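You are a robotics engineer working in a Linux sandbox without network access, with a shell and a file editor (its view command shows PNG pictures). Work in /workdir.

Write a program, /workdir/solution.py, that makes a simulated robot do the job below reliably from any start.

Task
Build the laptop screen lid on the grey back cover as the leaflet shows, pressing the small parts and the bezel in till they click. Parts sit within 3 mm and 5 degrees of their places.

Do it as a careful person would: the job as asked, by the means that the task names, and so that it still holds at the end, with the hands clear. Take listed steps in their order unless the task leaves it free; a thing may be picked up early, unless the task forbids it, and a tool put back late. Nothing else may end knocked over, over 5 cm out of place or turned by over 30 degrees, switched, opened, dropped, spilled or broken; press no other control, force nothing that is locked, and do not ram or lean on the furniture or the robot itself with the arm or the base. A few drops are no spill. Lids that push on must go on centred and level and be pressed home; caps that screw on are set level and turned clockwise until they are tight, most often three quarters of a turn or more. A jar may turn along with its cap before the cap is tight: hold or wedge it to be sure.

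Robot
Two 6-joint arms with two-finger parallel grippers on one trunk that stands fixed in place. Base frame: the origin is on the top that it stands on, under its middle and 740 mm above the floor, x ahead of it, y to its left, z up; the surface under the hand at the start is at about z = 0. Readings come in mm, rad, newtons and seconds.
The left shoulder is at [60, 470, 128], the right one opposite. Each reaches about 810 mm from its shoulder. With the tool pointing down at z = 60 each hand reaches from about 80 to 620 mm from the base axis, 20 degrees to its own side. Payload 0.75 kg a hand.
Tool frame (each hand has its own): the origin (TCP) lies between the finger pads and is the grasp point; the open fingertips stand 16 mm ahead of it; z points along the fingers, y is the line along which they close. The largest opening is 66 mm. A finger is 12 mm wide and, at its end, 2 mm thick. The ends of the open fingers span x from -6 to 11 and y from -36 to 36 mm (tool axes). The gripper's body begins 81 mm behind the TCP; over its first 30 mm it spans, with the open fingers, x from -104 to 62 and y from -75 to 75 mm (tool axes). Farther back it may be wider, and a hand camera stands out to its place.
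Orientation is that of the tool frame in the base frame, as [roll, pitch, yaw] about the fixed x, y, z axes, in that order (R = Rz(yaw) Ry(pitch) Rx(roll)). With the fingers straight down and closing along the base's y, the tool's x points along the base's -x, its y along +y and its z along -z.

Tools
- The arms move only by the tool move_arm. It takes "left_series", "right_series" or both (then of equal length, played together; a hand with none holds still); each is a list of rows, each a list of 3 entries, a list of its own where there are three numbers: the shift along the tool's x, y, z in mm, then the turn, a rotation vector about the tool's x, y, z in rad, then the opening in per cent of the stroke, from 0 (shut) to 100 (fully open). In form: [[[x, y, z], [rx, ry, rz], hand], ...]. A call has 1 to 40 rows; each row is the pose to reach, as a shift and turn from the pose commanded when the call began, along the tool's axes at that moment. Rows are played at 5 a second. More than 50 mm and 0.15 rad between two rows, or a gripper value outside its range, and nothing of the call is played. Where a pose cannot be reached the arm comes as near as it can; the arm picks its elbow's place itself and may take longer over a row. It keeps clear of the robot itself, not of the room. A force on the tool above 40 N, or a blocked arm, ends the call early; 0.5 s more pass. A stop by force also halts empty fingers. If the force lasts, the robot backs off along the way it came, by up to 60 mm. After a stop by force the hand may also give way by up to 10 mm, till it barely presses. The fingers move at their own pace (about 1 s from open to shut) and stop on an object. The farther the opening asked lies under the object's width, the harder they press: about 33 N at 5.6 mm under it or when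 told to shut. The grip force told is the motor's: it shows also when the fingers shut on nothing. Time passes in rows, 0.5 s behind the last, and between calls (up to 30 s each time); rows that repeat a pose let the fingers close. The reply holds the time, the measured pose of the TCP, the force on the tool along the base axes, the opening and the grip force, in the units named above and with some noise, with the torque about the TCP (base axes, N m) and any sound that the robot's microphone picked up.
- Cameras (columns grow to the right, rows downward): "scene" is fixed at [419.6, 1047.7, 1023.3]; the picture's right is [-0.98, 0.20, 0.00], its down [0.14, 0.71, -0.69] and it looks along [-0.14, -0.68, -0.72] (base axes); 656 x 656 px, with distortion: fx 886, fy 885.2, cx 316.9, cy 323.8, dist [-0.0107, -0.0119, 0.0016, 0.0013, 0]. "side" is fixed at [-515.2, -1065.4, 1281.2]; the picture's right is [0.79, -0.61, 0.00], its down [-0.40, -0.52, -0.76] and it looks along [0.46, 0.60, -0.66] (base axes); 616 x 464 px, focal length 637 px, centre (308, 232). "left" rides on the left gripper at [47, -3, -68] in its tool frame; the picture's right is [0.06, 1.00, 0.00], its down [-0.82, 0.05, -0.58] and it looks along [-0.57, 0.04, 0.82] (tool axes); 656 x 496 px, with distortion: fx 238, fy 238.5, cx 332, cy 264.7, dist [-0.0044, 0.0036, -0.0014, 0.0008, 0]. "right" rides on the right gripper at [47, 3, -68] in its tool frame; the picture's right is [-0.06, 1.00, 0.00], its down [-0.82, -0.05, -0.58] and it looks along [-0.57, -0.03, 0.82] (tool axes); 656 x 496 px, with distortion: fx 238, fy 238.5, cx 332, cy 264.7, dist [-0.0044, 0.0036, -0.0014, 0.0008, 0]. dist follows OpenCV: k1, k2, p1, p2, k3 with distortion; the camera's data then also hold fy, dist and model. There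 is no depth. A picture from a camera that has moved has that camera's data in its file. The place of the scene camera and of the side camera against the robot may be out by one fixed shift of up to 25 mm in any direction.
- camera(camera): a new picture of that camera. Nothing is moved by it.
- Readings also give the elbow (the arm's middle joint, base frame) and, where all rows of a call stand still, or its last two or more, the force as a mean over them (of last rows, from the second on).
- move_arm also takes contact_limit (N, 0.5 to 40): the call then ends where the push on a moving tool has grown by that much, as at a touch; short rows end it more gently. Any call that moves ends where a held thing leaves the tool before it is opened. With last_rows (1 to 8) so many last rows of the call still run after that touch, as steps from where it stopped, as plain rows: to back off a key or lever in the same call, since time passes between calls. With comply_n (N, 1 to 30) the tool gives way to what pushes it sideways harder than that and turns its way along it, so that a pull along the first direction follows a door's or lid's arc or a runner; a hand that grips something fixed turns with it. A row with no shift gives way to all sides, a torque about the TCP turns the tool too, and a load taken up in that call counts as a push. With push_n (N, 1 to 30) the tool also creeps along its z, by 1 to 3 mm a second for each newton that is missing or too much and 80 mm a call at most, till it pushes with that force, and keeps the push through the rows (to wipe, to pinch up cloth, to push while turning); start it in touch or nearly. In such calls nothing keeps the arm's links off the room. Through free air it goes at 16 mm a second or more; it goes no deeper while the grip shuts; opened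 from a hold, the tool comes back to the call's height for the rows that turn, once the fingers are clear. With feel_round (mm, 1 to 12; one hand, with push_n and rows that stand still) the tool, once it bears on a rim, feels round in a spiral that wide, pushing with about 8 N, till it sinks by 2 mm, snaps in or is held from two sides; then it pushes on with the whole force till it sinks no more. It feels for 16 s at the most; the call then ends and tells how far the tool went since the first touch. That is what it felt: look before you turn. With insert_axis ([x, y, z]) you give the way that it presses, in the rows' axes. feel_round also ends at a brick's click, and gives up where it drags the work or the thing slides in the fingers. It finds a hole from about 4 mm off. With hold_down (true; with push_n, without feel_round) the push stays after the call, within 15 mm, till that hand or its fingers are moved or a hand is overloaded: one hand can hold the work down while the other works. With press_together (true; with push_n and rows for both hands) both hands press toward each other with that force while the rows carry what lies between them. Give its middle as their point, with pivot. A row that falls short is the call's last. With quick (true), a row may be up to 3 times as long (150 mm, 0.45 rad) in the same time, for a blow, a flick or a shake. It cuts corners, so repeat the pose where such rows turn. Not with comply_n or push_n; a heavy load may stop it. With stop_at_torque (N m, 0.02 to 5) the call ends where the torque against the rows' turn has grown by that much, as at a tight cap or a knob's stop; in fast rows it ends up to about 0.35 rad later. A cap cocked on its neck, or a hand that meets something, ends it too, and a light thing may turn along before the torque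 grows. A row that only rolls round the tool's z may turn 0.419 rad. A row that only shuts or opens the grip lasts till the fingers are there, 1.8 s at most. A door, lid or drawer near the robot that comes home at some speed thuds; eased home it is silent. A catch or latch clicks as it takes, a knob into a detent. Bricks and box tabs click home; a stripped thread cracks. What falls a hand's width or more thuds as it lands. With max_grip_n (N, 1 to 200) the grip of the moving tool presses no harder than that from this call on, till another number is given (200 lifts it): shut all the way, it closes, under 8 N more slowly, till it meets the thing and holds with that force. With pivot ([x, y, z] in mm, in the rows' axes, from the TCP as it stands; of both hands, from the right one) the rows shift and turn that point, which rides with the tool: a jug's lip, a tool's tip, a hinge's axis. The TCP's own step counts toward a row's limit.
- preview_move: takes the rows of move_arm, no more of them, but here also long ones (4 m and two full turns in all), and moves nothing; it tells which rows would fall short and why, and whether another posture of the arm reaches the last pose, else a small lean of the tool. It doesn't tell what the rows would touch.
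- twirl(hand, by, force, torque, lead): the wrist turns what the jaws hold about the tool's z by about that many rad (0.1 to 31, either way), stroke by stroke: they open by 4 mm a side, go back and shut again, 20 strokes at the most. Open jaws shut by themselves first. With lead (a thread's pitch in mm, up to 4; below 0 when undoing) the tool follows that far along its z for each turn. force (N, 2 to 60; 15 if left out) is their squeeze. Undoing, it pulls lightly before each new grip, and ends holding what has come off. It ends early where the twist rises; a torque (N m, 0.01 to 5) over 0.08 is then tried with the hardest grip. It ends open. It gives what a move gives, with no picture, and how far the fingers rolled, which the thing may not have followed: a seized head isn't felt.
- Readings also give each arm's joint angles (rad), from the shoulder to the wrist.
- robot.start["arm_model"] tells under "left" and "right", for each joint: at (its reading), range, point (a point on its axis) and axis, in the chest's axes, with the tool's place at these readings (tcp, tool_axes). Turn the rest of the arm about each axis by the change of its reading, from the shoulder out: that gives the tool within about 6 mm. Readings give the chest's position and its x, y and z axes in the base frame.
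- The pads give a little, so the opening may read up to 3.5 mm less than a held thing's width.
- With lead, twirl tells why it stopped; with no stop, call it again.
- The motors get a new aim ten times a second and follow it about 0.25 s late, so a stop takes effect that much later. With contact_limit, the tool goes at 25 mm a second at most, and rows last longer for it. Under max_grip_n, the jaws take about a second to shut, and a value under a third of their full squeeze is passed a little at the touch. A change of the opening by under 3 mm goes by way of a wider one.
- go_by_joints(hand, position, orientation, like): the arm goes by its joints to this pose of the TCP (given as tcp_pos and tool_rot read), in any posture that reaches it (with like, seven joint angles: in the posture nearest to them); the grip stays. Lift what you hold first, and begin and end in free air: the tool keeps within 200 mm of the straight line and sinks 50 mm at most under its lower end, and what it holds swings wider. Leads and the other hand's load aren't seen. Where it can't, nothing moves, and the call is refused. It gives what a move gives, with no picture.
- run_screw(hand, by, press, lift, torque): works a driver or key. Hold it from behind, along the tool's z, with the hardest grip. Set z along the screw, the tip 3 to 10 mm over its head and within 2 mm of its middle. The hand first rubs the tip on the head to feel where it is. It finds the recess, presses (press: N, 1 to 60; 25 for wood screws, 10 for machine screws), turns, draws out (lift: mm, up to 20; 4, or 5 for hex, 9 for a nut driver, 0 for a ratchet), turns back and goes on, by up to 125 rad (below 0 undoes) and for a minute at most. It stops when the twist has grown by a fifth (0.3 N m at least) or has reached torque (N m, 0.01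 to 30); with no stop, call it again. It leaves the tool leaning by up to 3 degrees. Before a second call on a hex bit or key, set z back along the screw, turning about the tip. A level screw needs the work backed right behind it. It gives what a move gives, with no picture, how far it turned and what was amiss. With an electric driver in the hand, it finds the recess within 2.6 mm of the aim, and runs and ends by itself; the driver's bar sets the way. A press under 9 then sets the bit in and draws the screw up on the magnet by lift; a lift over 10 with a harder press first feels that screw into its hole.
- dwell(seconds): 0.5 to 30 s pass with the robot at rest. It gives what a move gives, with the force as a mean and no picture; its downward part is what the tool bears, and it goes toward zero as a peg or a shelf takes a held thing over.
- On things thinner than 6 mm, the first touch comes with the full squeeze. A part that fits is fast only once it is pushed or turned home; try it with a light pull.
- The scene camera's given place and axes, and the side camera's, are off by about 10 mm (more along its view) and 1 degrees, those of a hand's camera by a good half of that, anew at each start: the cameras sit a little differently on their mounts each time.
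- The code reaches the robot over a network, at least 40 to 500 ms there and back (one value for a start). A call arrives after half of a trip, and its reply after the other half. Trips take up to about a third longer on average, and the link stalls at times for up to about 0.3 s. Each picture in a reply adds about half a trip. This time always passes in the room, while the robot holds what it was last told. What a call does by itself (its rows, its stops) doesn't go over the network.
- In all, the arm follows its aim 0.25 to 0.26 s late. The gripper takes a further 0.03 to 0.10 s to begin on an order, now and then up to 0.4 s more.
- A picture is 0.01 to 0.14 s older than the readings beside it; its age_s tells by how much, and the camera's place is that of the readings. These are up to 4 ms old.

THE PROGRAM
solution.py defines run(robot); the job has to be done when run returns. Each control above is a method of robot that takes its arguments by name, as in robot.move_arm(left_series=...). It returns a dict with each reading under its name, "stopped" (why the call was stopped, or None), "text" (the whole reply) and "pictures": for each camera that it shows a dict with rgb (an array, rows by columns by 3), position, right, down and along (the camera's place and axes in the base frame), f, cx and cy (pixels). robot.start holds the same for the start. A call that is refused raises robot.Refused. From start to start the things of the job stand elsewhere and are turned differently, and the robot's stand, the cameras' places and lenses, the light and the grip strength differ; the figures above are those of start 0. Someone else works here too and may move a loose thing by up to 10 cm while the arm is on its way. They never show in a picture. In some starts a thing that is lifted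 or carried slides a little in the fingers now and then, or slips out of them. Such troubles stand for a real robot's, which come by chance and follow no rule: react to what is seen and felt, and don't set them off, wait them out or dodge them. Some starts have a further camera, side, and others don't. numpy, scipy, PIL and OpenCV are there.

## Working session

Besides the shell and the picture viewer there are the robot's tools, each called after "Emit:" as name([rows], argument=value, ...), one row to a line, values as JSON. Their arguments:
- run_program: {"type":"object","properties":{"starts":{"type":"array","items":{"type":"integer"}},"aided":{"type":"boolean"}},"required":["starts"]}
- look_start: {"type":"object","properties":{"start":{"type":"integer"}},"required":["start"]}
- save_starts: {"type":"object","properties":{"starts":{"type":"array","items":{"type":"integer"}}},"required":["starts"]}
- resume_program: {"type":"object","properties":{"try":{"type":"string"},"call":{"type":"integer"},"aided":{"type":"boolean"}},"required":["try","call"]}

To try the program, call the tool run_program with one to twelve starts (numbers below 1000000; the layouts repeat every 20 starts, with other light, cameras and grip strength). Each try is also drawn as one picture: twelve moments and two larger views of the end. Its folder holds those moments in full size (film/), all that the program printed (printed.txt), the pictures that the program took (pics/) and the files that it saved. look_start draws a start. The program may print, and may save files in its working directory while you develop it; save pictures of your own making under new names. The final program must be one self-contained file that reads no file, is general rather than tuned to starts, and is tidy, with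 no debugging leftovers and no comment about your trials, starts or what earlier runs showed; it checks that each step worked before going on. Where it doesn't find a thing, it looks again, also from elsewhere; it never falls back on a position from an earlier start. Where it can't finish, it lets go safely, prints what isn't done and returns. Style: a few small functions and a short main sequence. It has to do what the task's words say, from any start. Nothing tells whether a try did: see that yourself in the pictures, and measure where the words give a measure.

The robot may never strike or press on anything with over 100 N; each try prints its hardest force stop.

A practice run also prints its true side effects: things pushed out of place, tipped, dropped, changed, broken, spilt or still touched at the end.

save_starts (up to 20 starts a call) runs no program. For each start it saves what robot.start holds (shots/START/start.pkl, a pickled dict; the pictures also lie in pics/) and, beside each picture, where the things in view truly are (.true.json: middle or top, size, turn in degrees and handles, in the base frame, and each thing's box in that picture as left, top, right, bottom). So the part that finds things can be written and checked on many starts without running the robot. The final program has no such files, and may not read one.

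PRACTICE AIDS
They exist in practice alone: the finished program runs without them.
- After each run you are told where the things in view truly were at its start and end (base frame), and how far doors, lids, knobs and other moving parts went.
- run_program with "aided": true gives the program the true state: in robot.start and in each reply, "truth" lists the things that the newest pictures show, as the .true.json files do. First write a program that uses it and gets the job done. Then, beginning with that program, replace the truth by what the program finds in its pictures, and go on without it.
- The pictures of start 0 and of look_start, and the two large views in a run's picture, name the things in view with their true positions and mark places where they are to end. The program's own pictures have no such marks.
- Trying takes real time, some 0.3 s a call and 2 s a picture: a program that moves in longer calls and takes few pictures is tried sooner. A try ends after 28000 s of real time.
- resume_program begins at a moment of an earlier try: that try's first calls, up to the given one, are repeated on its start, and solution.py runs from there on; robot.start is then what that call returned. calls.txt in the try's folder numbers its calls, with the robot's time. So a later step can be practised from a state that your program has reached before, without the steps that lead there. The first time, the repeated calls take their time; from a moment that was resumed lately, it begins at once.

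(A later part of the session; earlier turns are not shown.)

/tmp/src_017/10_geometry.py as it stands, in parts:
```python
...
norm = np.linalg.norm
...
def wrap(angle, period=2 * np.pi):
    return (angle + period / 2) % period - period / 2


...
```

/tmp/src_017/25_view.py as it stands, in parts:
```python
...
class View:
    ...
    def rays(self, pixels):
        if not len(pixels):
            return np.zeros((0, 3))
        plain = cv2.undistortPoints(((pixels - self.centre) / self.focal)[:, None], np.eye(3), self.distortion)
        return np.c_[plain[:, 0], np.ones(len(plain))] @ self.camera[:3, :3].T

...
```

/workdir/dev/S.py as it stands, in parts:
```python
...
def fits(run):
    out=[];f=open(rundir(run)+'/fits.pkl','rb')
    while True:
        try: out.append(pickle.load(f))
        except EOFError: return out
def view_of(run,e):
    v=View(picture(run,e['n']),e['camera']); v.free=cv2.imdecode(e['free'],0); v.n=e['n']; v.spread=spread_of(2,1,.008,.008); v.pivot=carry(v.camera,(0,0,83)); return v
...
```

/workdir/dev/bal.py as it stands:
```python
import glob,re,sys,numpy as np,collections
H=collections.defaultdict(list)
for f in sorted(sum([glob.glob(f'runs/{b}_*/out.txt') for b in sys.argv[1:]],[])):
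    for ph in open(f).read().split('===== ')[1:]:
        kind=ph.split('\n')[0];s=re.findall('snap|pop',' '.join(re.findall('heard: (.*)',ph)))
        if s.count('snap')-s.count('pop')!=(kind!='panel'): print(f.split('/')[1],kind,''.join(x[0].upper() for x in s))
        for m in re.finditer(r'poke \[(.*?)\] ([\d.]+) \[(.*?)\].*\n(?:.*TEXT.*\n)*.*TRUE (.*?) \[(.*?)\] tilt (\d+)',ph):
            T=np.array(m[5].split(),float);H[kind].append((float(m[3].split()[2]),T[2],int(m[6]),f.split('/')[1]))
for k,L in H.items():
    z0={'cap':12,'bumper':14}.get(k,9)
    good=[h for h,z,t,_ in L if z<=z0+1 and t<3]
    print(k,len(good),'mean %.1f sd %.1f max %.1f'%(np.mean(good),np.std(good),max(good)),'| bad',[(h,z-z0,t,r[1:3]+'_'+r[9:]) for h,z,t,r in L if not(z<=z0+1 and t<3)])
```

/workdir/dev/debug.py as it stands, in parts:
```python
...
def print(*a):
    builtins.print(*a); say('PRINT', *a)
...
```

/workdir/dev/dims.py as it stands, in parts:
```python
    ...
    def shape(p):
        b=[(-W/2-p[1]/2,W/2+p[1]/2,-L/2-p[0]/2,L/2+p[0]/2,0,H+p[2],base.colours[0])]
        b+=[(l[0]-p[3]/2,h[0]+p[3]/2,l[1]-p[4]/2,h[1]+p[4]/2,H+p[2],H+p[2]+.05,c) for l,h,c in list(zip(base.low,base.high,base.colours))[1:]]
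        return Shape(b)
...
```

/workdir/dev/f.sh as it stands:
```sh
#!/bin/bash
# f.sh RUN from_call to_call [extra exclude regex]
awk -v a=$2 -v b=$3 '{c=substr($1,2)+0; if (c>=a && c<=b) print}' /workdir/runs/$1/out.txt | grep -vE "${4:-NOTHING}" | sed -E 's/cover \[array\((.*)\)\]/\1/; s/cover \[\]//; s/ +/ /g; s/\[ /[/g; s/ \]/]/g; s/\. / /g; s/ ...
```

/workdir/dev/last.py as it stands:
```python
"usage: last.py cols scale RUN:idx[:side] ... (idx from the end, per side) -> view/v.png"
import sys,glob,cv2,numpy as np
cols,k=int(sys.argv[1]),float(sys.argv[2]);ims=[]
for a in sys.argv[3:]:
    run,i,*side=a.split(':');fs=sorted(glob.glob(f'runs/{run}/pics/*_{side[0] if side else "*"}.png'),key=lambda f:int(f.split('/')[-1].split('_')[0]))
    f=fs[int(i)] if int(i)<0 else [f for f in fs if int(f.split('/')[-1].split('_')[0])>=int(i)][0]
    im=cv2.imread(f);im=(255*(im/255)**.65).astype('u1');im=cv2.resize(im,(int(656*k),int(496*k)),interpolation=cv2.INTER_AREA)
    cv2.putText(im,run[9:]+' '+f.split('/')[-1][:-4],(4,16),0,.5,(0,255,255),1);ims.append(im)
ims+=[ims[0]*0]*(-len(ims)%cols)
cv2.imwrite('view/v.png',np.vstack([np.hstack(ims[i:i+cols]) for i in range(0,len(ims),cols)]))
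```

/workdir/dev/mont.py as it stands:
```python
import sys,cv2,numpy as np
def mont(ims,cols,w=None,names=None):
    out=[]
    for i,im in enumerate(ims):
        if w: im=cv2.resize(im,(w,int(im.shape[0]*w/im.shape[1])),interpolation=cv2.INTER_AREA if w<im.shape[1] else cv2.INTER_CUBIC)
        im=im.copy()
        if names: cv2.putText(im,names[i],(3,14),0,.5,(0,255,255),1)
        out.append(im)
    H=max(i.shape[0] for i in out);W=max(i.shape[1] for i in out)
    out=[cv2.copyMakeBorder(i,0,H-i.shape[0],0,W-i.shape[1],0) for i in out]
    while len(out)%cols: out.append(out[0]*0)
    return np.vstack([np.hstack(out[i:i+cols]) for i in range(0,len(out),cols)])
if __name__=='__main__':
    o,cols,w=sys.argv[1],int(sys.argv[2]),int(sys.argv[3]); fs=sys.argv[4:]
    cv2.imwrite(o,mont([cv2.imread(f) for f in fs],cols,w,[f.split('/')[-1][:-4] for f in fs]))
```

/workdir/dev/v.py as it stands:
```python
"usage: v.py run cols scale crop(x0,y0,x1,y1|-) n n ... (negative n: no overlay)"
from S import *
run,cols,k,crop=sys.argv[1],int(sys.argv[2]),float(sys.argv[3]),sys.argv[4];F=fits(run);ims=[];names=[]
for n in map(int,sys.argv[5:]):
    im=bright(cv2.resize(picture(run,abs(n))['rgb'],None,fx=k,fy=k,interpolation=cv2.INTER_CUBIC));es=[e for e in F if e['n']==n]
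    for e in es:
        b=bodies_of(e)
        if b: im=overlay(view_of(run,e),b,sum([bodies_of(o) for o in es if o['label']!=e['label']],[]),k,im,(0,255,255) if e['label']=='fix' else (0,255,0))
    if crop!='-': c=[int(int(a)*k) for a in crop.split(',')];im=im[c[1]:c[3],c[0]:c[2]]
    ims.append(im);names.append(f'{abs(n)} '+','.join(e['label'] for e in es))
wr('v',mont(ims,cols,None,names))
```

```bash
cd /workdir; python3 dev/bal.py 036 | grep start; grep -n "=====" runs/036_start213/out.txt | tail -3; n=$(grep -n "===== bumper" runs/036_start213/out.txt | head -1 | cut -d: -f1); tail -n +$n runs/036_start213/out.txt | grep -v "move_arm\|TEXT" | cut -c1-220 | head -70; cat dev/debug.py | head -90
```

```text
036_start213 bumper 
783:[460 921s] ===== cap
812:[484 962s] ===== bumper
863:[521 1039s] ===== bumper
[484 962s] ===== bumper
[484 962s] == move bumper left 4.9 grasp [-1.6  0.   5.8  0.  30.   0. ] from [73.  11.4  0.1  0.  -0.  -0.1] to [393.2  52.8  14.    0.    0.  177.6]
[484 962s] travel right [ 275.  -470.   200.     0.     0.   -63.3] [31.] off [0, 0]
[485 967s] travel left [71.4 11.4 45.9  0.  30.  -0.1] [28.] off [0, 0]
[487 972s]  fix left 487 0.60/148 [-0.8 -0.3  0.7  0.1 -0.2 -0.1]
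[487 972s] loose [487] bumper -228,71 3.8~2; bumper 121,-228 3.7~1; long bar -70,-365 2.2; short bar -70,342 2.0; short bar 101,343 1.7; short bar 100,-380 1.6
[487 972s]  see bumper 487 0.02/0 [ 2.5 -0.4  0.   0.   0.   0.2] [-228.2   71.5    0.1    0.    -0.     2.2]
[487 972s] PRINT the bumper is not where it was seen
[487 972s] travel left [ 70.6  21.4 162.4  -0.2  -0.1 -88.3] [19.] off [0, 0]
[489 976s]  fix left 489 0.68/647 [ 1.1  0.3  0.7 -0.2  0.2  0.1]
[489 976s] loose [489] bumper 121,-228 3.7~1; long bar -70,-365 2.2; short bar -70,342 2.0; short bar 101,343 1.7; short bar 100,-380 1.6
[489 976s] travel left [ 61.7  10.9 162.4   0.2  -0.1 -14. ] [47.] off [0, 0]
[491 981s]  fix left 491 0.65/920 [ 2.7  0.   0.7 -0.2  0.3  0.1]
[491 981s] loose [491] bumper 121,-228 3.7~1; long bar -70,-365 2.2; short bar -70,342 2.0; short bar 101,343 1.7; short bar 100,-380 1.6
[491 981s] travel left [  79.1   17.   162.3   -0.1    0.3 -162.9] [43.] off [0, 0]
[493 987s]  fix left 493 0.56/264 [ 0.8  0.3  0.4 -0.2 -0.  -0.3]
[493 987s] loose [493] bumper 121,-228 3.7~1; long bar -70,-365 2.2; short bar -70,342 2.0; short bar 101,343 1.7; short bar 100,-380 1.6
[493 987s] == move bumper right 0.0 grasp [ 0.   0.   3.8  0.   0.  90. ] from [ 409.6 -302.7   -0.1   -0.     0.    74.6] to [ 382.8 -199.    14.     0.     0.    -2.4]
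[493 987s] travel left [275.  470.  200.    0.    0.  -75.1] [42.] off [0, 0]
[494 992s] travel right [ 409.6 -302.7   43.7    0.     0.   164.6] [40.] off [0, 0]
[496 999s]  fix right 496 0.48/118 [-0.2 -0.5  0.   0.3  0.1 -0.1]
[496 999s] loose [496] bumper 122,-229 3.7~0; long bar -70,-365 2.2; short bar -70,342 2.0; short bar 101,343 1.7; short bar 100,-380 1.6
[496 999s]  see bumper 496 0.90/26 [ 0.   0.  -0.   0.   0.  -0.4] [ 121.8 -228.7   -0.1    0.     0.    77.9]
[499 1004s]  fix right 499 0.49/32 [0.  0.4 0.2 0.  0.1 0. ]
[499 1004s]  see bumper 499 0.82/32 [-0.2  0.  -0.  -0.  -0.  -0.1] [ 121.6 -228.7   -0.1    0.     0.    77.8]
[499 1004s] at grasp [-0.7  0.7 -0.5 -0.   0.1 -0.5] bias [ 0.1  0.2 -0.   0.7 -0.   1.1]
[500 1006s] width 5.8
[502 1008s]  fix right 502 0.41/61 [ 0.3  0.5  0.2  0.2  0.  -0. ]
[502 1008s]  see bumper 502 0.49/5 [-0.8  0.3 -0.  -0.  -0.   0. ] [ 122.8 -228.8   28.2   -0.4   -0.1   78.2]
[502 1008s]  see bumper 502 0.51/5 [-0.9  0.3 -0.  -0.  -0.   0. ] [ 122.7 -228.8   28.2   -0.4   -0.1   78.2]
[502 1008s]  TRUE bumper [ 123. -229.   29.    0.    0. -102.] tilt 0 [29.0, 36.0] est-true [-0.2  0.2 -0.8] cover []
[502 1008s] travel right [ 382.7 -200.8   43.3    0.     0.    87.6] [22.] off [0, 0]
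[504 1013s]  fix right 504 0.54/289 [ 0.  -0.1  0.6 -0.2 -0.2 -0.1]
[504 1013s]  see bumper 504 0.75/8 [ 0.  0. -0. -0. -0.  0.] [  89.9 -127.7   38.6   -0.4    0.     0. ]
[504 1013s]  TRUE bumper [  90. -128.   38.    0.    0.  180.] tilt 0 [38.0, 46.0] est-true [-0.1  0.3  0.6] cover [array([0., 0.])]
[509 1020s]  fix right 509 0.61/268 [-0.  -0.3 -0.   0.2 -0.1 -0.1]
[509 1020s] miss [-0.5 -0.4 -5.8 -0.3  0.1  0.2]
[509 1020s]  TRUE bumper [  91. -125.   24.    0.    0.  180.] tilt 1 [24.0, 31.0] est-true [-0.5 -0.5  0. ] cover [array([0., 0.])]
[510 1022s] press 0 [-0.5 -0.5  0.9 -0.4  0.6 -0.2] [-3.6, -1.7, 3.2] 5.8
[510 1022s] TOUCH bumper [-0.5 -0.5  0.9 -0.4  0.6 -0.2]
[515 1029s]  fix right 515 0.48/529 [-0.7  0.3  1.7  0.1 -0.3  0.1]
[515 1029s]  see bumper 515 0.92/24 [ 0.2  0.6  0.2  0.4 -0.   0.1] [  90.  -126.    14.7    0.     0.     0. ]
[515 1029s] SITS bumper 0.8 [0.  0.  0.7 0.  0.  0. ]
[515 1029s]  TRUE bumper [  91. -126.   15.    0.    0.  180.] tilt 0 [15.0, 22.0] est-true [-1.   0.  -0.3] cover [array([0., 0.])]
[515 1029s] travel right [ 382.8 -199.    40.     0.     0.    87.6] [23.] off [0, 0]
[517 1032s]  fix right 517 0.51/233 [-0.   0.1  1.5 -0.2 -0.5 -0.2]
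[519 1036s] poke [  90. -126.   22.] 0 [ 1.3  0.9  2.2 -0.2 -0.9  0.1] [-2.1, -2.7, 5.0]
[521 1039s]  TRUE bumper [  91. -126.   15.    0.    0.  180.] tilt 0 [15.0, 22.0] est-true [-1.   0.  -0.3] cover [array([0., 0.])]
[521 1039s] ===== bumper
[521 1039s] travel right [ 275.  -470.   200.     0.     0.    49.4] [28.] off [0, 0]
[522 1042s] travel left [265.6 407.1 212.    0.    0.   34.6] [115.] off [0, 0]
[524 1047s] travel left [108.4 260.5 212.    0.    0.  -25.4] [123.] off [0, 0]
[526 1051s] travel left [142.1 114.4 212.    0.    0.  -25.4] [126.] off [0, 0]
[528 1053s] travel left [331.2 225.8 212.    0.    0.    9.6] [169.] off [0, 0]
[530 1057s] travel left [422.3 425.5 212.    0.    0.   44.6] [184.] off [0, 0]
[532 1060s] travel left [547.2 582.5 190.    0.    0.   64.6] [58.] off [0, 0]
[534 1063s] travel left [545.1 349.  190.    0.    0.   37.6] [49.] off [0, 0]
[536 1066s] travel left [443.  148.6 190.    0.    0.   11.6] [116.] off [0, 0]
[538 1070s] travel left [255.4   9.7 190.    0.    0.  -15.4] [136.] off [0, 0]
[540 1073s] loose [524, 526, 528] long bar -70,-365 2.2; long bar 58,495 1.1; short bar 100,345 2.0; short bar -70,346 2.0; short bar 100,-380 1.6
[540 1073s] travel left [275.  470.  200.    0.    0.   49.9] [123.] off [0, 0]
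[541 1079s] travel right [ 265.6 -407.1  212.     0.     0.   -34.6] [159.] off [0, 0]
[543 1083s] travel right [ 108.4 -260.5  212.     0.     0.    25.4] [156.] off [0, 0]
[545 1087s] travel right [ 142.1 -114.4  212.     0.     0.    25.4] [155.] off [0, 0]
[547 1090s] travel right [ 331.2 -225.8  212.     0.     0.    -9.6] [160.] off [0, 0]
[549 1093s] travel right [ 422.3 -425.5  212.     0.     0.   -44.6] [162.] off [0, 0]
[551 1096s] travel right [ 547.2 -582.5  190.     0.     0.   -64.6] [50.] off [0, 0]
[553 1099s] travel right [ 545.1 -349.   190.     0.     0.   -37.6] [44.] off [0, 0]
[555 1102s] travel right [ 443.  -148.6  190.     0.     0.   -11.6] [35.] off [0, 0]
[557 1106s] travel right [255.4  -9.7 190.    0.    0.   15.4] [114.] off [0, 0]
# ================================================================ development only
import pickle, time, traceback, os, sys, builtins
np.set_printoptions(suppress=True, precision=1, linewidth=200)
DBG = type('D', (), dict(out=None, calls=0, t=0., pic=0, truth={}, n=0, t0=time.time(), log=[]))
def say(*a):
    if DBG.out is None: DBG.out = open('out.txt', 'w')
    builtins.print(f'[{DBG.calls} {DBG.t:.0f}s]', *a, file=DBG.out, flush=True)
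def print(*a):
    builtins.print(*a); say('PRINT', *a)
def show(d): return np.array2string(np.r_[d[:3], np.degrees(d[3:])], precision=1)
def showp(T): return show(np.r_[T[:3, 3], Rotation.from_matrix(T[:3, :3]).as_euler('xyz')])
class Logged:
    def __init__(s, r):
        s.r = r; s.start = dict(r.start); s.Refused = r.Refused; s.note(r.start)
        if r.start['t'] > 1: s.start['pictures'] = {k: dict(right=[1, 0, 0], down=[0, 1, 0], along=[0, 0, 1], position=[0, 0, 0]) for k in SIDES}
    def note(s, o):
        if o.get('truth'):
            for n in {t['name'] for t in o['truth']}:
                new = [t for t in o['truth'] if t['name'] == n]
                DBG.truth[n] = new + [t for t in DBG.truth.get(n, []) if all(norm(np.subtract(t['centre'], u['centre'])) > 3 for u in new)]
            DBG.last = o['truth']
    def __getattr__(s, name):
        def call(**kw):
            o = getattr(s.r, name)(**kw); DBG.calls += 1; DBG.t = o.get('t', DBG.t); s.note(o)
            if name == 'camera': DBG.pic = DBG.calls; o['pictures'][kw['camera']]['n'] = DBG.calls
            extra = [l for l in o['text'].split('\n') if l and not l.startswith(('t:', 'left_', 'right_', 'chest ', 'left joints allow', 'right joints allow', 'stops so far'))]
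            if extra and name != 'camera': say('  TEXT', ' | '.join(extra)[:400])
            return o
        return call
_view_init = View.__init__
def _vi(self, picture, camera): _view_init(self, picture, camera); self.n = picture.get('n', 0)
View.__init__ = _vi
def keep(label, view, bodies, **more):
    names = {id(s): k for k, s in SHAPES.items()}
    with open('fits.pkl', 'ab') as f:
        pickle.dump(dict(label=label, n=view.n, camera=view.camera.copy(), free=cv2.imencode('.png', view.free)[1], bodies=[(names.get(id(s)), T) for s, T in bodies], **more), f)
TRUE = {'aerial': 'copper aerial', 'microphone': 'pink microphone', 'webcam': 'green webcam board', 'catch': 'gold lid catch', 'clip': 'white wire clip', 'cap': 'hinge cap', 'bumper': 'red bumper',
        'left hinge': 'left lid hinge', 'right hinge': 'right lid hinge', 'panel': 'new display panel', 'bezel': 'new black bezel', 'cover': 'grey back cover'}
def tpose(kind, t):
    T = flat(*t['centre'][:2], t['foot_top_z'][0], rad(t['yaw'] + 90))
    return T @ pose((-35, -4 if 'left' in kind else 4, 0)) if 'hinge' in kind else T
def true_cover():
    if not hasattr(DBG, 'cover') and TRUE['cover'] in DBG.truth: DBG.cover = flat(*DBG.truth[TRUE['cover']][0]['centre'][:2], 0)
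    return getattr(DBG, 'cover', None)
def rel(T): return inv(DBG.bench.nest.pose) @ T if DBG.bench.nest else T
def note_measure(thing, view, fit, before):
    if fit.support > 0:
        say(' see', thing.kind, view.n, f'{fit.score:.2f}/{fit.support:.0f}', show(difference(fit.motion @ before, before)), showp(rel(thing.pose))); keep(thing.kind, view, [(thing.shape, fit.motion @ before)])
def note_fix(bench, arm, view, fit, tips):
    if fit.support > 0:
        say(' fix', arm.side, view.n, f'{fit.score:.2f}/{fit.support:.0f}', show(difference(inv(fit.motion) @ tips, tips)))
        keep('fix', view, [(t.shape, fit.motion @ t.pose) for t in [bench.nest] + bench.built], joints=arm.joints, side=arm.side, others=[(t.kind, t.pose) for t in bench.loose])
def note_truth(bench, thing):
    if true_cover() is None: return
    L = [(inv(true_cover()) @ tpose(thing.kind, t), t) for t in DBG.last if t['name'] == TRUE[thing.kind]]
    if L:
        T, t = min(L, key=lambda e: norm((e[0] - rel(thing.pose))[:3, 3]))
        say(' TRUE', thing.kind, showp(T), 'tilt', t['tilt'], t['foot_top_z'], 'est-true', (rel(thing.pose) - T)[:3, 3], 'cover', [np.subtract(u['centre'][:2], DBG.cover[:2, 3]) for u in DBG.last if u['name'] == TRUE['cover']])
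def note_loose(bench, views):
    def err(t):
        if true_cover() is None or t.kind not in TRUE: return ''
        return '~%.0f' % min([norm((inv(true_cover()) @ tpose(t.kind, u) - rel(t.pose))[:2, 3]) for u in DBG.truth.get(TRUE[t.kind], [])], default=-1)
    say('loose', [v.n for v in views][:3], '; '.join(f'{t.kind} {rel(t.pose)[0, 3]:.0f},{rel(t.pose)[1, 3]:.0f} {t.clarity:.1f}{err(t)}' for t in sorted(bench.loose, key=lambda t: t.kind)))
    for v in views: keep('loose', v, [tuple(t) for t in bench.loose + bench.scenery])
def checkpoint(bench):
    th = lambda L: [(t.kind, t.pose, t.spread, t.clarity) for t in L]
    with open('check.pkl', 'ab') as f:
        pickle.dump(dict(call=DBG.calls, t=DBG.t, cover=true_cover(), nest=bench.nest.pose, loose=th(bench.loose), built=th(bench.built), scenery=th(bench.scenery),
                         rest={k: v for k, v in vars(bench).items() if k not in ('arms', 'nest', 'hold', 'loose', 'built', 'scenery', 'failed', 'move')},
                         arms=[dict({k: v for k, v in vars(a).items() if k in ('local', 'bias', 'opening', 'commanded', 'mount', 'tool', 'joints', 'width')}, errors=a.calibration.errors, samples=a.calibration.samples) for a in bench.arms]), f)
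CHECK = None
def restore(bench):
    if CHECK is None or bench.arms[0].robot.start['t'] < 1: return False
    import base64, zlib
    c = min(pickle.loads(zlib.decompress(base64.b64decode(CHECK))), key=lambda c: abs(c['t'] - bench.arms[0].robot.start['t'])); say('restored', c['call'], c['t'], bench.arms[0].robot.start['t'])
    DBG.calls = c['call']
    if c['cover'] is not None: DBG.cover = c['cover']
    bench.nest = Thing('nest', c['nest'])
    for k in ('loose', 'built', 'scenery'): setattr(bench, k, [Thing(*t) for t in c[k]])
    bench.sounds.clear(); c['rest'].pop('sounds'); vars(bench).update(c['rest'])
    for a, d in zip(bench.arms, c['arms']):
        say('pose now - then', show(difference(a.tool, d['tool'])))
        a.calibration.errors, a.calibration.samples = d.pop('errors'), d.pop('samples'); [d.pop(k) for k in ('tool', 'joints')]; vars(a).update(d)
    return True
def finish(bench):
    pickle.dump(DBG.log, open('settle.pkl', 'wb'))
    say('END', bench.sounds, 'real', round(time.time() - DBG.t0), 'cpu', round(time.process_time()))
_gtk = get_to_know
def get_to_know(bench): restore(bench) or _gtk(bench)
```

```bash
cd /workdir && R=036_start213; python3 dev/last.py 3 .8 $R:487 $R:489 $R:491 $R:493 $R:528 $R:540
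```

```text
(no output)
```

View /workdir/view/v.png

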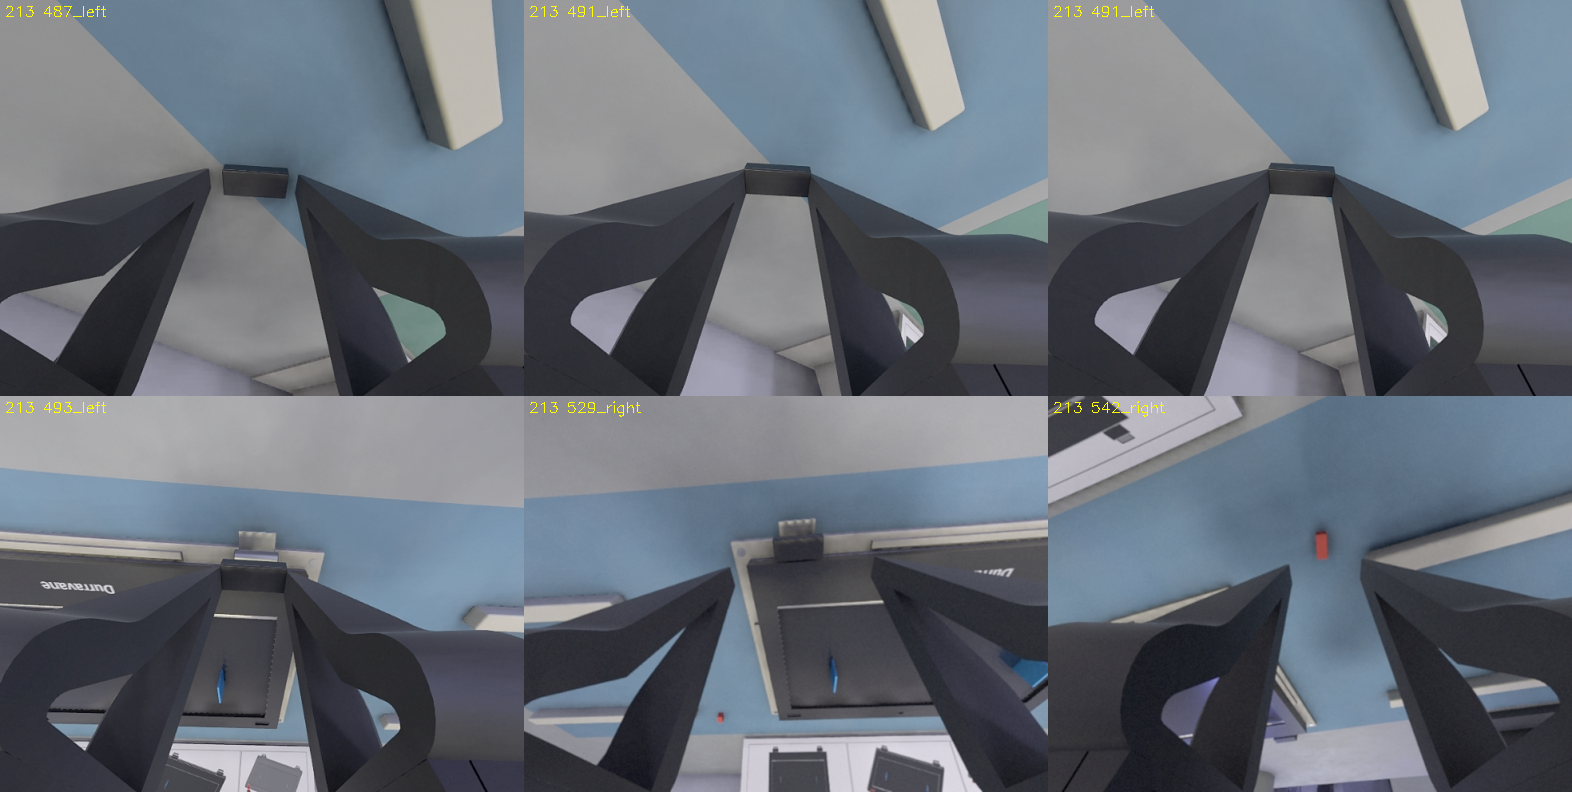

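```bash
cd /workdir && python3 dev/v.py 036_start213 3 .8 - -487 -489 -491 -493 -528 -547
```

```text
(no output)
```

View /workdir/view/v.png

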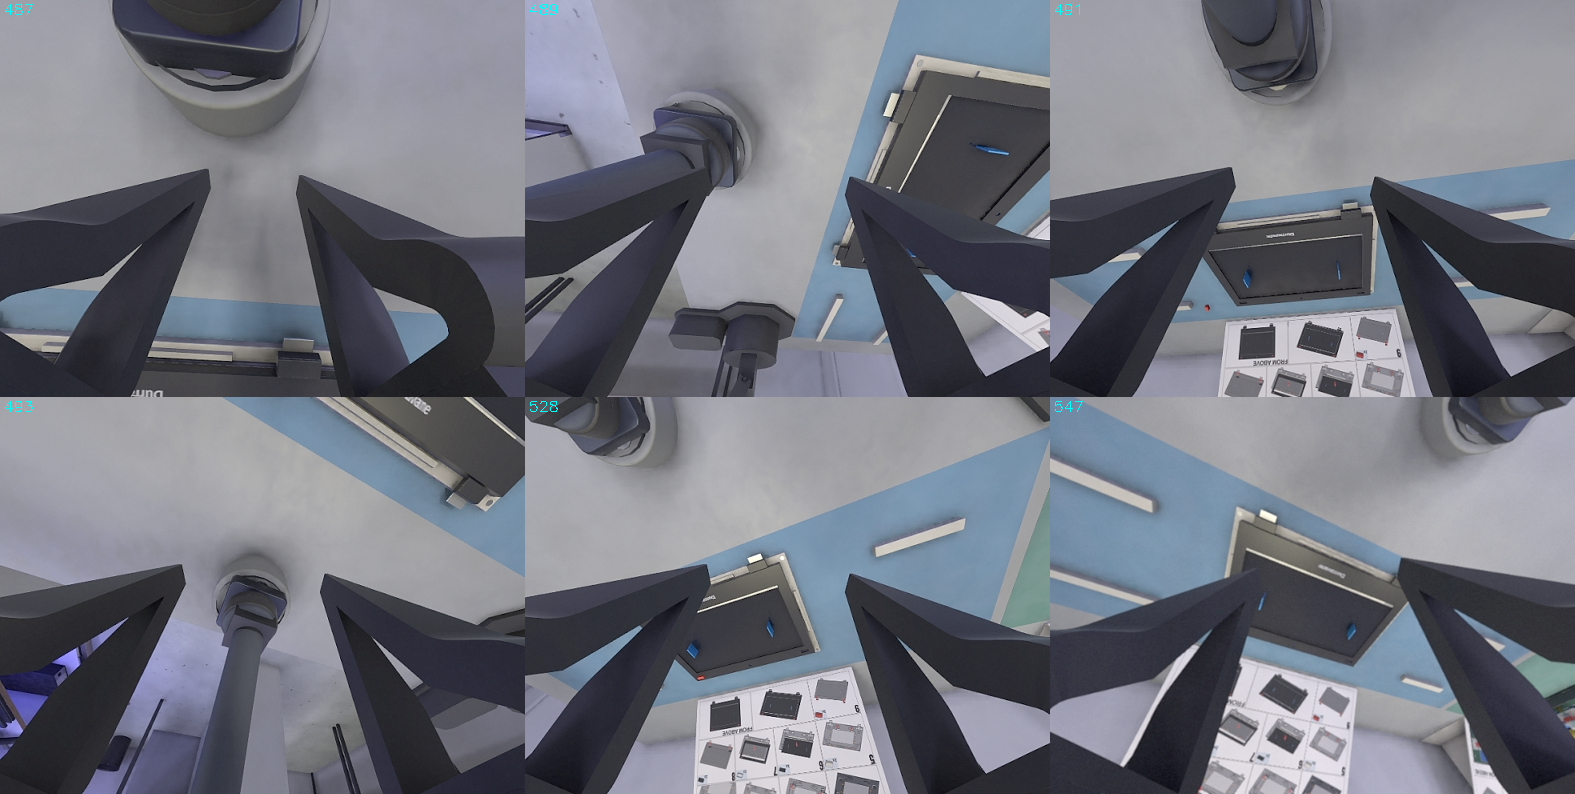

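```bash
cd /workdir && grep -n "loose" runs/036_start213/out.txt | head -24 | sed -E 's/^([0-9]+:\[[0-9]+ [0-9]+s\]).*(bumper [^;]*; bumper [^;]*).*/\1 \2/' | cut -c1-120; ls runs/036_start213/pics | sed 's/^[0-9]*_//' | sort | uniq -c; ls runs/036_start213/film; cat dev/S.py | head -40
```

```text
327:[60 159s] bumper -229,72 3.8~1; bumper 122,-229 3.7~0
336:[67 206s] bumper -229,72 3.8~1; bumper 122,-229 3.7~0
351:[85 244s] bumper -229,72 3.8~1; bumper 122,-229 3.7~0
381:[108 288s] bumper -229,72 3.8~1; bumper 122,-228 3.7~1
414:[131 331s] bumper -229,72 3.8~1; bumper 122,-228 3.7~1
447:[161 384s] bumper -229,72 3.8~1; bumper 122,-230 3.7~1
478:[195 443s] bumper -229,72 3.8~1; bumper 122,-230 3.7~1
512:[226 502s] bumper -229,72 3.8~1; bumper 122,-230 3.7~1
546:[257 563s] bumper -229,72 3.8~1; bumper 122,-230 3.7~1
577:[284 606s] bumper -229,72 3.8~1; bumper 122,-230 3.7~1
580:[286 610s] bumper -228,71 3.8~2; bumper 122,-230 3.7~1
583:[288 617s] bumper -228,71 3.8~2; bumper 122,-230 3.7~1
588:[291 625s] bumper -228,71 3.8~2; bumper 122,-230 3.7~1
621:[320 679s] bumper -228,71 3.8~2; bumper 121,-228 3.7~1
650:[343 716s] bumper -228,71 3.8~2; bumper 121,-228 3.7~1
685:[375 780s] bumper -228,71 3.8~2; bumper 121,-228 3.7~1
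760:[439 888s] bumper -228,71 3.8~2; bumper 121,-228 3.7~1
788:[463 931s] bumper -228,71 3.8~2; bumper 121,-228 3.7~1
817:[487 972s] bumper -228,71 3.8~2; bumper 121,-228 3.7~1
822:[489 976s] loose [489] bumper 121,-228 3.7~1; long bar -70,-365 2.2; short bar -70,342 2.0; short bar 101,343 1.7; s
825:[491 981s] loose [491] bumper 121,-228 3.7~1; long bar -70,-365 2.2; short bar -70,342 2.0; short bar 101,343 1.7; s
828:[493 987s] loose [493] bumper 121,-228 3.7~1; long bar -70,-365 2.2; short bar -70,342 2.0; short bar 101,343 1.7; s
833:[496 999s] loose [496] bumper 122,-229 3.7~0; long bar -70,-365 2.2; short bar -70,342 2.0; short bar 101,343 1.7; s
874:[540 1073s] loose [524, 526, 528] long bar -70,-365 2.2; long bar 58,495 1.1; short bar 100,345 2.0; short bar -70,3
    394 left.json
    394 left.png
    456 right.json
    456 right.png
      1 scene.json
      1 scene.png
      1 side.json
      1 side.png
00_0s.png
01_73s.png
02_238s.png
03_379s.png
04_582s.png
05_896s.png
06_1370s.png
07_1691s.png
08_2088s.png
09_2574s.png
10_3519s.png
11_3948s.png
import glob,pickle,json,sys,time,os
for _f in sorted(glob.glob('/workdir/src/*.py')): exec(compile(open(_f).read(),_f,'exec'))
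sys.path.insert(0,'/workdir/dev')
from mont import mont
np.set_printoptions(suppress=True,precision=1,linewidth=200)
def show(d): return np.array2string(np.r_[d[:3], np.degrees(d[3:])], precision=1)
def showp(T): return show(np.r_[T[:3, 3], Rotation.from_matrix(T[:3, :3]).as_euler('xyz')])
def wr(n,im): cv2.imwrite(f'/workdir/view/{n}.png',np.ascontiguousarray(im[:,:,::-1]))
def rundir(r): return glob.glob(f'/workdir/runs/{r}')[0]
def picture(run,n):
    cams=[int(l.split()[0]) for l in open(rundir(run)+'/calls.txt') if l.strip().endswith('camera')]
    fs=sorted((f for f in glob.glob(f'{rundir(run)}/pics/*.png') if not os.path.basename(f).startswith('000')),key=lambda f:int(os.path.basename(f).split('_')[0]))
    assert len(fs)<=len(cams),(len(fs),len(cams))
    f=fs[cams.index(n)]; p=json.load(open(f[:-4]+'.json')); p['rgb']=cv2.imread(f)[:,:,::-1].copy(); return p
def fits(run):
    out=[];f=open(rundir(run)+'/fits.pkl','rb')
    while True:
        try: out.append(pickle.load(f))
        except EOFError: return out
def view_of(run,e):
    v=View(picture(run,e['n']),e['camera']); v.free=cv2.imdecode(e['free'],0); v.n=e['n']; v.spread=spread_of(2,1,.008,.008); v.pivot=carry(v.camera,(0,0,83)); return v
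def bodies_of(e): return [(SHAPES[k],T) for k,T in e['bodies'] if k in SHAPES]
def overlay(v,bodies,others=(),k=2,im=None,col=(0,255,0)):
    P,D,W,w,_=visible_edges(v,bodies,others)
    if im is None: im=cv2.resize(v.rgb,None,fx=k,fy=k,interpolation=cv2.INTER_CUBIC)
    if not len(P): return im
    u,n,_=v.edge_normals(P,D)
    o,st=edge_candidates(v,u,n,W,3);j=(st*np.exp(-o*o/4)).argmax(1)
    for i,a in enumerate(u):
        p=(a*k+(k-1)/2); good=st[i,j[i]]*np.exp(-.5*(o[i,j[i]]/1.2)**2)>.3
        if 0<=p[0]<im.shape[1]-1 and 0<=p[1]<im.shape[0]-1: im[int(round(p[1])),int(round(p[0]))]=col if good else (255,0,0)
    return im
def bright(im,g=.7): return (255*(im/255.)**g).astype('u1')
```

View /workdir/runs/036_start213/film.png

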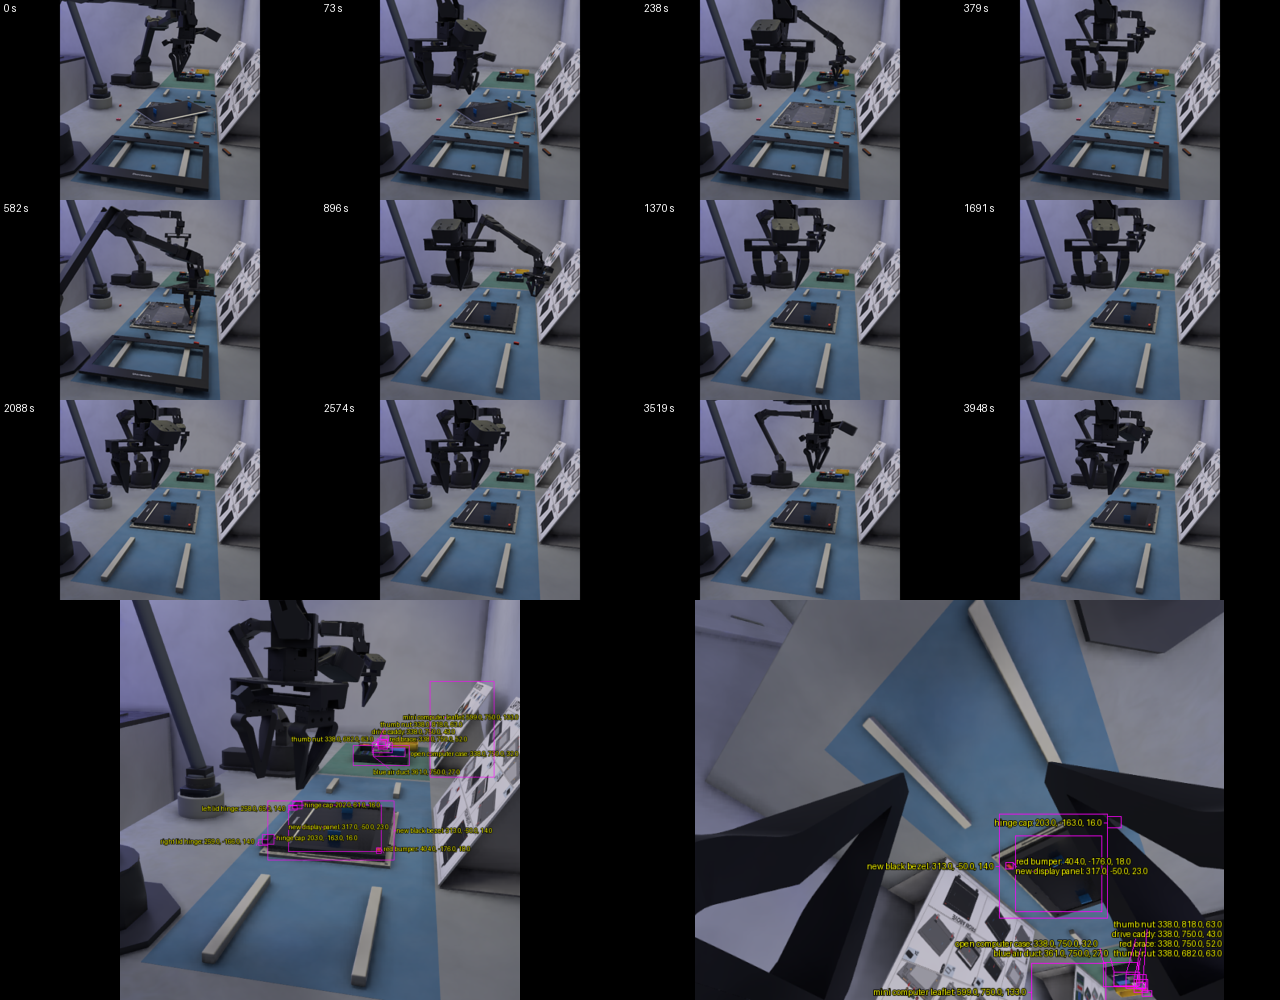

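```bash
cd /workdir/dev && cat > red.py <<'PY'
from S import *
run='036_start213';seen=set();P=[]
for e in fits(run):
    if e['label']!='loose' or not 487<=e['n']<760 or e['n'] in seen: continue
    seen.add(e['n']);v=view_of(run,e)
    h,s,val=cv2.split(cv2.cvtColor(v.smooth/255,cv2.COLOR_RGB2HSV))
    m=((abs(wrap(h,360))<14)&(s>.38)&(val>.2)).astype('u1')
    n,_,st,c=cv2.connectedComponentsWithStats(m)
    for k in range(1,n):
        r=v.rays(c[k][None])[0]
        if r[2]<-.1:
            p=v.camera[:3,3]+r*(5-v.camera[2,3])/r[2]
            if norm(p[:2])<300: P.append((e['n'],*p[:2].round(),st[k,4]))
print(len(seen),[tuple(map(int,p)) for p in P][:60])
PY
python3 red.py; python3 - <<'PY'
import cv2,numpy as np
a=[cv2.imread(f'/workdir/runs/036_start213/film/{n}.png') for n in ('05_896s','06_1370s')];print(a[0].shape)
h,w=a[0].shape[:2]
cv2.imwrite('/workdir/view/v.png',np.hstack([cv2.resize(i[int(h*.36):int(h*.64),int(w*.05):int(w*.42)],(700,530),interpolation=cv2.INTER_CUBIC) for i in a]))
PY
```

```text
118 []
(400, 640, 3)
```

View /workdir/view/v.png

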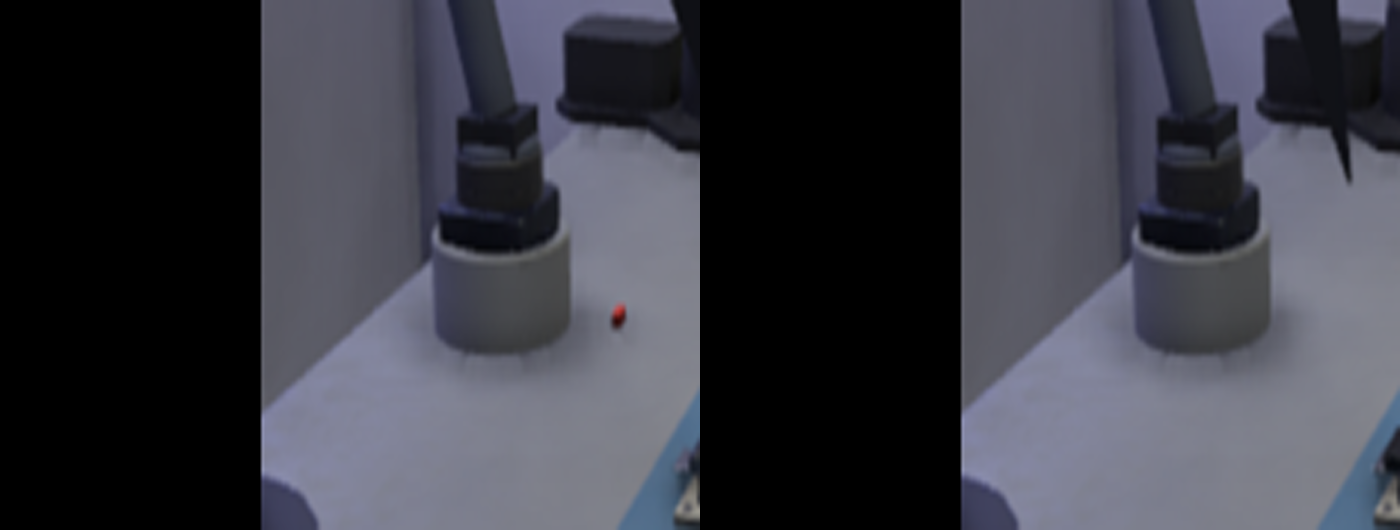

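```bash
cd /workdir; cat dev/k.sh dev/B.py; grep -n "PRINT" runs/036_start{216,215,210}/out.txt | cut -c1-120; n=$(grep -n "===== bumper" runs/036_start216/out.txt | head -1 | cut -d: -f1); tail -n +$n runs/036_start216/out.txt | grep -E "==|PRINT|width|heard|SITS|TOUCH" | cut -c1-170
```

```text
#!/bin/bash
# k.sh RUN kind nth ncalls [exclude]
a=$(grep "===== $2" runs/$1/out.txt | sed -n ${3}p | sed 's/\[//; s/ .*//'); dev/f.sh $1 $a $((a+$4)) "${5:-loose|fix|travel|large|see|miss|width|at grasp}" | cut -c1-${6:-140}
import sys; sys.path.insert(0,'/workdir/dev')
from S import *
def load_bench(run,n):
    f=open(f'/workdir/runs/{run}/check.pkl','rb');L=[]
    while True:
        try: L.append(pickle.load(f))
        except EOFError: break
    c=[c for c in L if len(c['built'])==n][0]
    st=pickle.load(open(glob.glob('/workdir/shots/*/start.pkl')[0],'rb'))
    b=Bench(type('R',(),dict(start=st)));b.nest=Thing('nest',c['nest'])
    for k in ('loose','built','scenery'): setattr(b,k,[Thing(*t) for t in c[k]])
    for a,d in zip(b.arms,c['arms']):
        a.calibration.errors,a.calibration.samples=d.pop('errors'),d.pop('samples');vars(a).update(d)
    return b
if __name__=='__main__':
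  for run in ('017_start0','017_start7','017_start9','017_start10','017_start12','017_start13'):
    for n,kind in ((9,'panel'),(10,'bezel')):
        b=load_bench(run,n);t=b.sightings(kind)[0];m=plan_move(b,t,free_seats(b,kind))
        m.arm.joints=m.arm.joints_for(pose(UP*25)@m.goal@m.grasp);h=b.other(m.arm);h.opening=WIDEST
        p=side_view_pose(b,h);print(run,kind,m.arm.side,showp(m.grasp),showp(inv(b.nest.pose)@p),h.reaches(p),round(b.clearance(h,[h.joints_for(p)])),len(t.footprint()))
runs/036_start216/out.txt:804:[473 922s] PRINT the bumper is not where it was seen
runs/036_start216/out.txt:881:[547 1050s] PRINT the bumper did not click
runs/036_start216/out.txt:922:[589 1119s] PRINT the bumper did not click
runs/036_start215/out.txt:415:[176 415s] PRINT the aerial is not where it was seen
runs/036_start215/out.txt:736:[459 980s] PRINT the panel does not sit in its seat
runs/036_start210/out.txt:663:[368 729s] PRINT the right arm was stopped: stopped in row 14 (right hand): the held thing
runs/036_start210/out.txt:682:[381 755s] PRINT the bezel is not in the fingers as it should be
runs/036_start210/out.txt:684:[382 757s] PRINT the left arm was stopped: stopped in row 5 (left hand): the held thing le
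[470 912s] ===== bumper
[470 912s] == move bumper left 6.9 grasp [ -0.    2.    6.3   0.   38.  -90. ] from [ 52.2  37.6  -0.2  -0.    0.  109.1] to [405.5 174.   14.    0.    0.   -0. ]
[473 922s] PRINT the bumper is not where it was seen
[475 928s] == move bumper left 1.2 grasp [ 0.   0.   3.8  0.   0.  90. ] from [153.2 196.8  -0.3  -0.   -0.   98.3] to [405.5 174.   14.    0.    0.   -0. ]
[483 940s] width 5.8
[492 960s] TOUCH bumper [-0.6  0.9  1.1  0.4  0.5 -0.1]
[498 969s] SITS bumper 0.92 [0.  0.  0.7 0.  0.  0. ]
[504 978s]   TEXT heard: snap
[506 981s] ===== bumper
[506 981s] == move bumper right 0.8 grasp [ -0.    1.    5.2   0.   20.  -90. ] from [104.7 -14.8   0.    0.    0.   88.5] to [405.3 -78.   14.    0.    0.   -0. ]
[514 996s] width 6.2
[522 1010s] TOUCH bumper [ 0.6  0.4  1.2 -0.7 -0.5  0.1]
[528 1018s] SITS bumper 0.86 [0.  0.  0.7 0.  0.  0. ]
[547 1050s] PRINT the bumper did not click
[547 1050s] == move bumper right 9.0 grasp [ 0.   0.   3.8  0.   0.  90. ] from [405.3 -78.   14.7   0.    0.   -0. ] to [405.3 -78.   14.    0.    0.   -0. ]
[555 1066s] width 6.2
[563 1077s] TOUCH bumper [ 0.4 -0.2 -0.  -0.8  0.7  0. ]
[569 1085s] SITS bumper 0.77 [0.  0.  0.7 0.  0.  0. ]
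[589 1119s] PRINT the bumper did not click
[589 1119s] == move bumper right 25.9 grasp [0.  0.  3.8 0.  0.  0. ] from [405.3 -78.   14.7   0.    0.   -0. ] to [ 209.9 -171.9    0.     0.     0.    -0. ]
[598 1134s] width 14.7
[607 1150s] == move bumper right 4.9 grasp [  1.6  -0.    5.8   0.   30.  180. ] from [ 208.6 -173.5    0.     0.     0.     0.2] to [ 206.2 -171.9    3.2    0.    68.   
[615 1166s] width 14.9
[624 1184s] == move bumper right 0.0 grasp [ 0.   0.   3.8  0.   0.  90. ] from [ 209.6 -173.1    0.     0.     0.    -0.8] to [405.3 -78.   14.    0.    0.   -0. ]
[633 1198s] width 5.8
[644 1215s] TOUCH bumper [-0.1 -0.9  2.3 -0.4  0.2  0. ]
[650 1223s] SITS bumper 0.83 [0.  0.  0.7 0.  0.  0. ]
[654 1230s]   TEXT heard: snap
```

```bash
cd /workdir && n=$(grep -n "===== panel" runs/036_start215/out.txt | head -1 | cut -d: -f1); tail -n +$n runs/036_start215/out.txt | grep -E -A1 "SITS panel|TOUCH panel" | cut -c1-190 | head -14;  n=$(grep -n "===== bezel" runs/036_start210/out.txt | head -1 | cut -d: -f1); tail -n +$n runs/036_start210/out.txt | grep -E "==|PRINT|width|heard|TRUE|at grasp" | cut -c1-190 | head -22; ls runs/035_start201/pics/*.png | sed 's/.*\///; s/.png//; s/_left/L/; s/_right/R/' | sort -n | sed -n 85,135p | tr '\n' ' '
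```

```text
[452 971s] TOUCH panel [-0.2 -1.2  2.9 -0.5  0.1 -0.1]
[453 973s] press 3 [ 0.1 -1.4  2.4 -0.5 -0.1 -0.1] [-3.5, 5.9, 6.0] 1.0
--
[459 980s] SITS panel 0.78 [ 0.5 -1.6  1.8 -0.5 -0.1  0.2]
[459 980s]  TRUE panel [ 4. -2. 12.  0.  0.  0.] tilt 1 [12.0, 37.0] est-true [-0.6  0.4  1.8] cover [array([1., 0.])]
--
[486 1029s] TOUCH panel [ 0.2 -0.3  0.5 -0.1 -0.   0.3]
[487 1032s] press 3 [ 0.8  0.1 -0.4 -0.1 -0.   0.4] [0.3, 0.9, 8.1] 1.0
--
[493 1038s] SITS panel 0.83 [ 0.5 -0.   0.7 -0.2 -0.3  0.1]
[493 1038s]  TRUE panel [ 4.  1. 12.  0.  0.  0.] tilt 0 [12.0, 34.0] est-true [-0.5 -1.   0.7] cover [array([1., 1.])]
[355 698s] ===== bezel
[355 698s] == move bezel right 0.5 grasp [-86.    0.5   6.7   0.   10.  -90. ] from [ 365.6 -323.5   10.4    0.2   -0.3   87.4] to [366.8  42.1   9.1   0.    0.   -2.4]
[363 713s] at grasp [-0.5 -0.2  0.4 -0.   0.3 -0. ] bias [-0.3 -0.2  0.5  0.3  1.  -0.6]
[364 714s] width 31.5
[366 717s]  TRUE bezel [  14. -365.   40.    0.    0.   90.] tilt 0 [40.0, 48.0] est-true [ 2.9 -0.5 -0.3] cover []
[368 729s] PRINT the right arm was stopped: stopped in row 14 (right hand): the held thing left the tool; the commanded pose is now the measured one
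[372 738s] == move bezel left 0.3 grasp [-86.    0.5   6.7   0.   10.  -90. ] from [372.   45.8  14.8   0.7  -0.4 177.6] to [366.8  42.1   9.1   0.    0.   -2.4]
[380 754s] at grasp [-0.4  0.7 -0.4  0.9  0.   0.1] bias [ 0.1  0.2 -1.5 -1.9  0.8 -1.1]
[381 755s] width 25.3
[381 755s] PRINT the bezel is not in the fingers as it should be
[382 757s] PRINT the left arm was stopped: stopped in row 5 (left hand): the held thing left the tool; the commanded pose is now the measured one
[385 763s] == move bezel left 4.2 grasp [-86.   0.   6.   0.   0.  90.] from [364.5  47.8  11.2  -1.1  -0.1  -2.3] to [366.8  42.1   9.1   0.    0.   -2.4]
[392 776s] at grasp [0.4 0.2 0.1 0.3 0.1 0. ] bias [ 0.   0.2  0.1 -0.5 -0.2 -1. ]
[393 778s] width 31.5
[395 780s]  TRUE bezel [-2.  5. 35.  0.  0.  0.] tilt 1 [35.0, 50.0] est-true [-1.2  4.1  1.5] cover [array([0., 0.])]
[399 786s]  TRUE bezel [ 0. -3. 32.  0.  0.  0.] tilt 0 [32.0, 42.0] est-true [-1.5  3.3 -0.2] cover [array([0., 0.])]
[404 792s]  TRUE bezel [ 1. -4. 15.  0.  0.  0.] tilt 0 [15.0, 25.0] est-true [-0.4  0.2 -0.4] cover [array([0., 0.])]
[409 796s]  TRUE bezel [ 1. -1. 18.  0.  0.  0.] tilt 0 [18.0, 27.0] est-true [-0.9  0.7 -2.1] cover [array([0., 0.])]
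[417 806s]  TRUE bezel [ 0.  0. 11.  0.  0.  0.] tilt 0 [11.0, 19.0] est-true [-0.4 -0.  -0.9] cover [array([0., 0.])]
[425 822s]   TEXT heard: snap
[427 824s]   TEXT heard: pop
[427 824s]  TRUE bezel [0. 0. 9. 0. 0. 0.] tilt 0 [9.0, 18.0] est-true [-0.4 -0.   1.1] cover [array([0., 0.])]
294R 301R 305R 309R 313R 321R 328R 330R 341R 352R 358R 362R 364R 366R 368R 370R 373R 375R 379R 384R 386R 390R 395R 397R 399R 401R 408R 411L 414L 420L 422L 425L 431L 434R 437R 440R 443R 448R 455R 457R 464L 467L 472L 475L 476R 484L 485R 488L 489R 491L 492R 
```

```bash
cd /workdir && R=035_start201; python3 dev/last.py 4 .6 $R:309 $R:321 $R:328 $R:352 $R:358 $R:362 $R:366 $R:373 $R:375 $R:379 $R:386 $R:390 $R:397 $R:399 $R:401 $R:408
```

```text
(no output)
```

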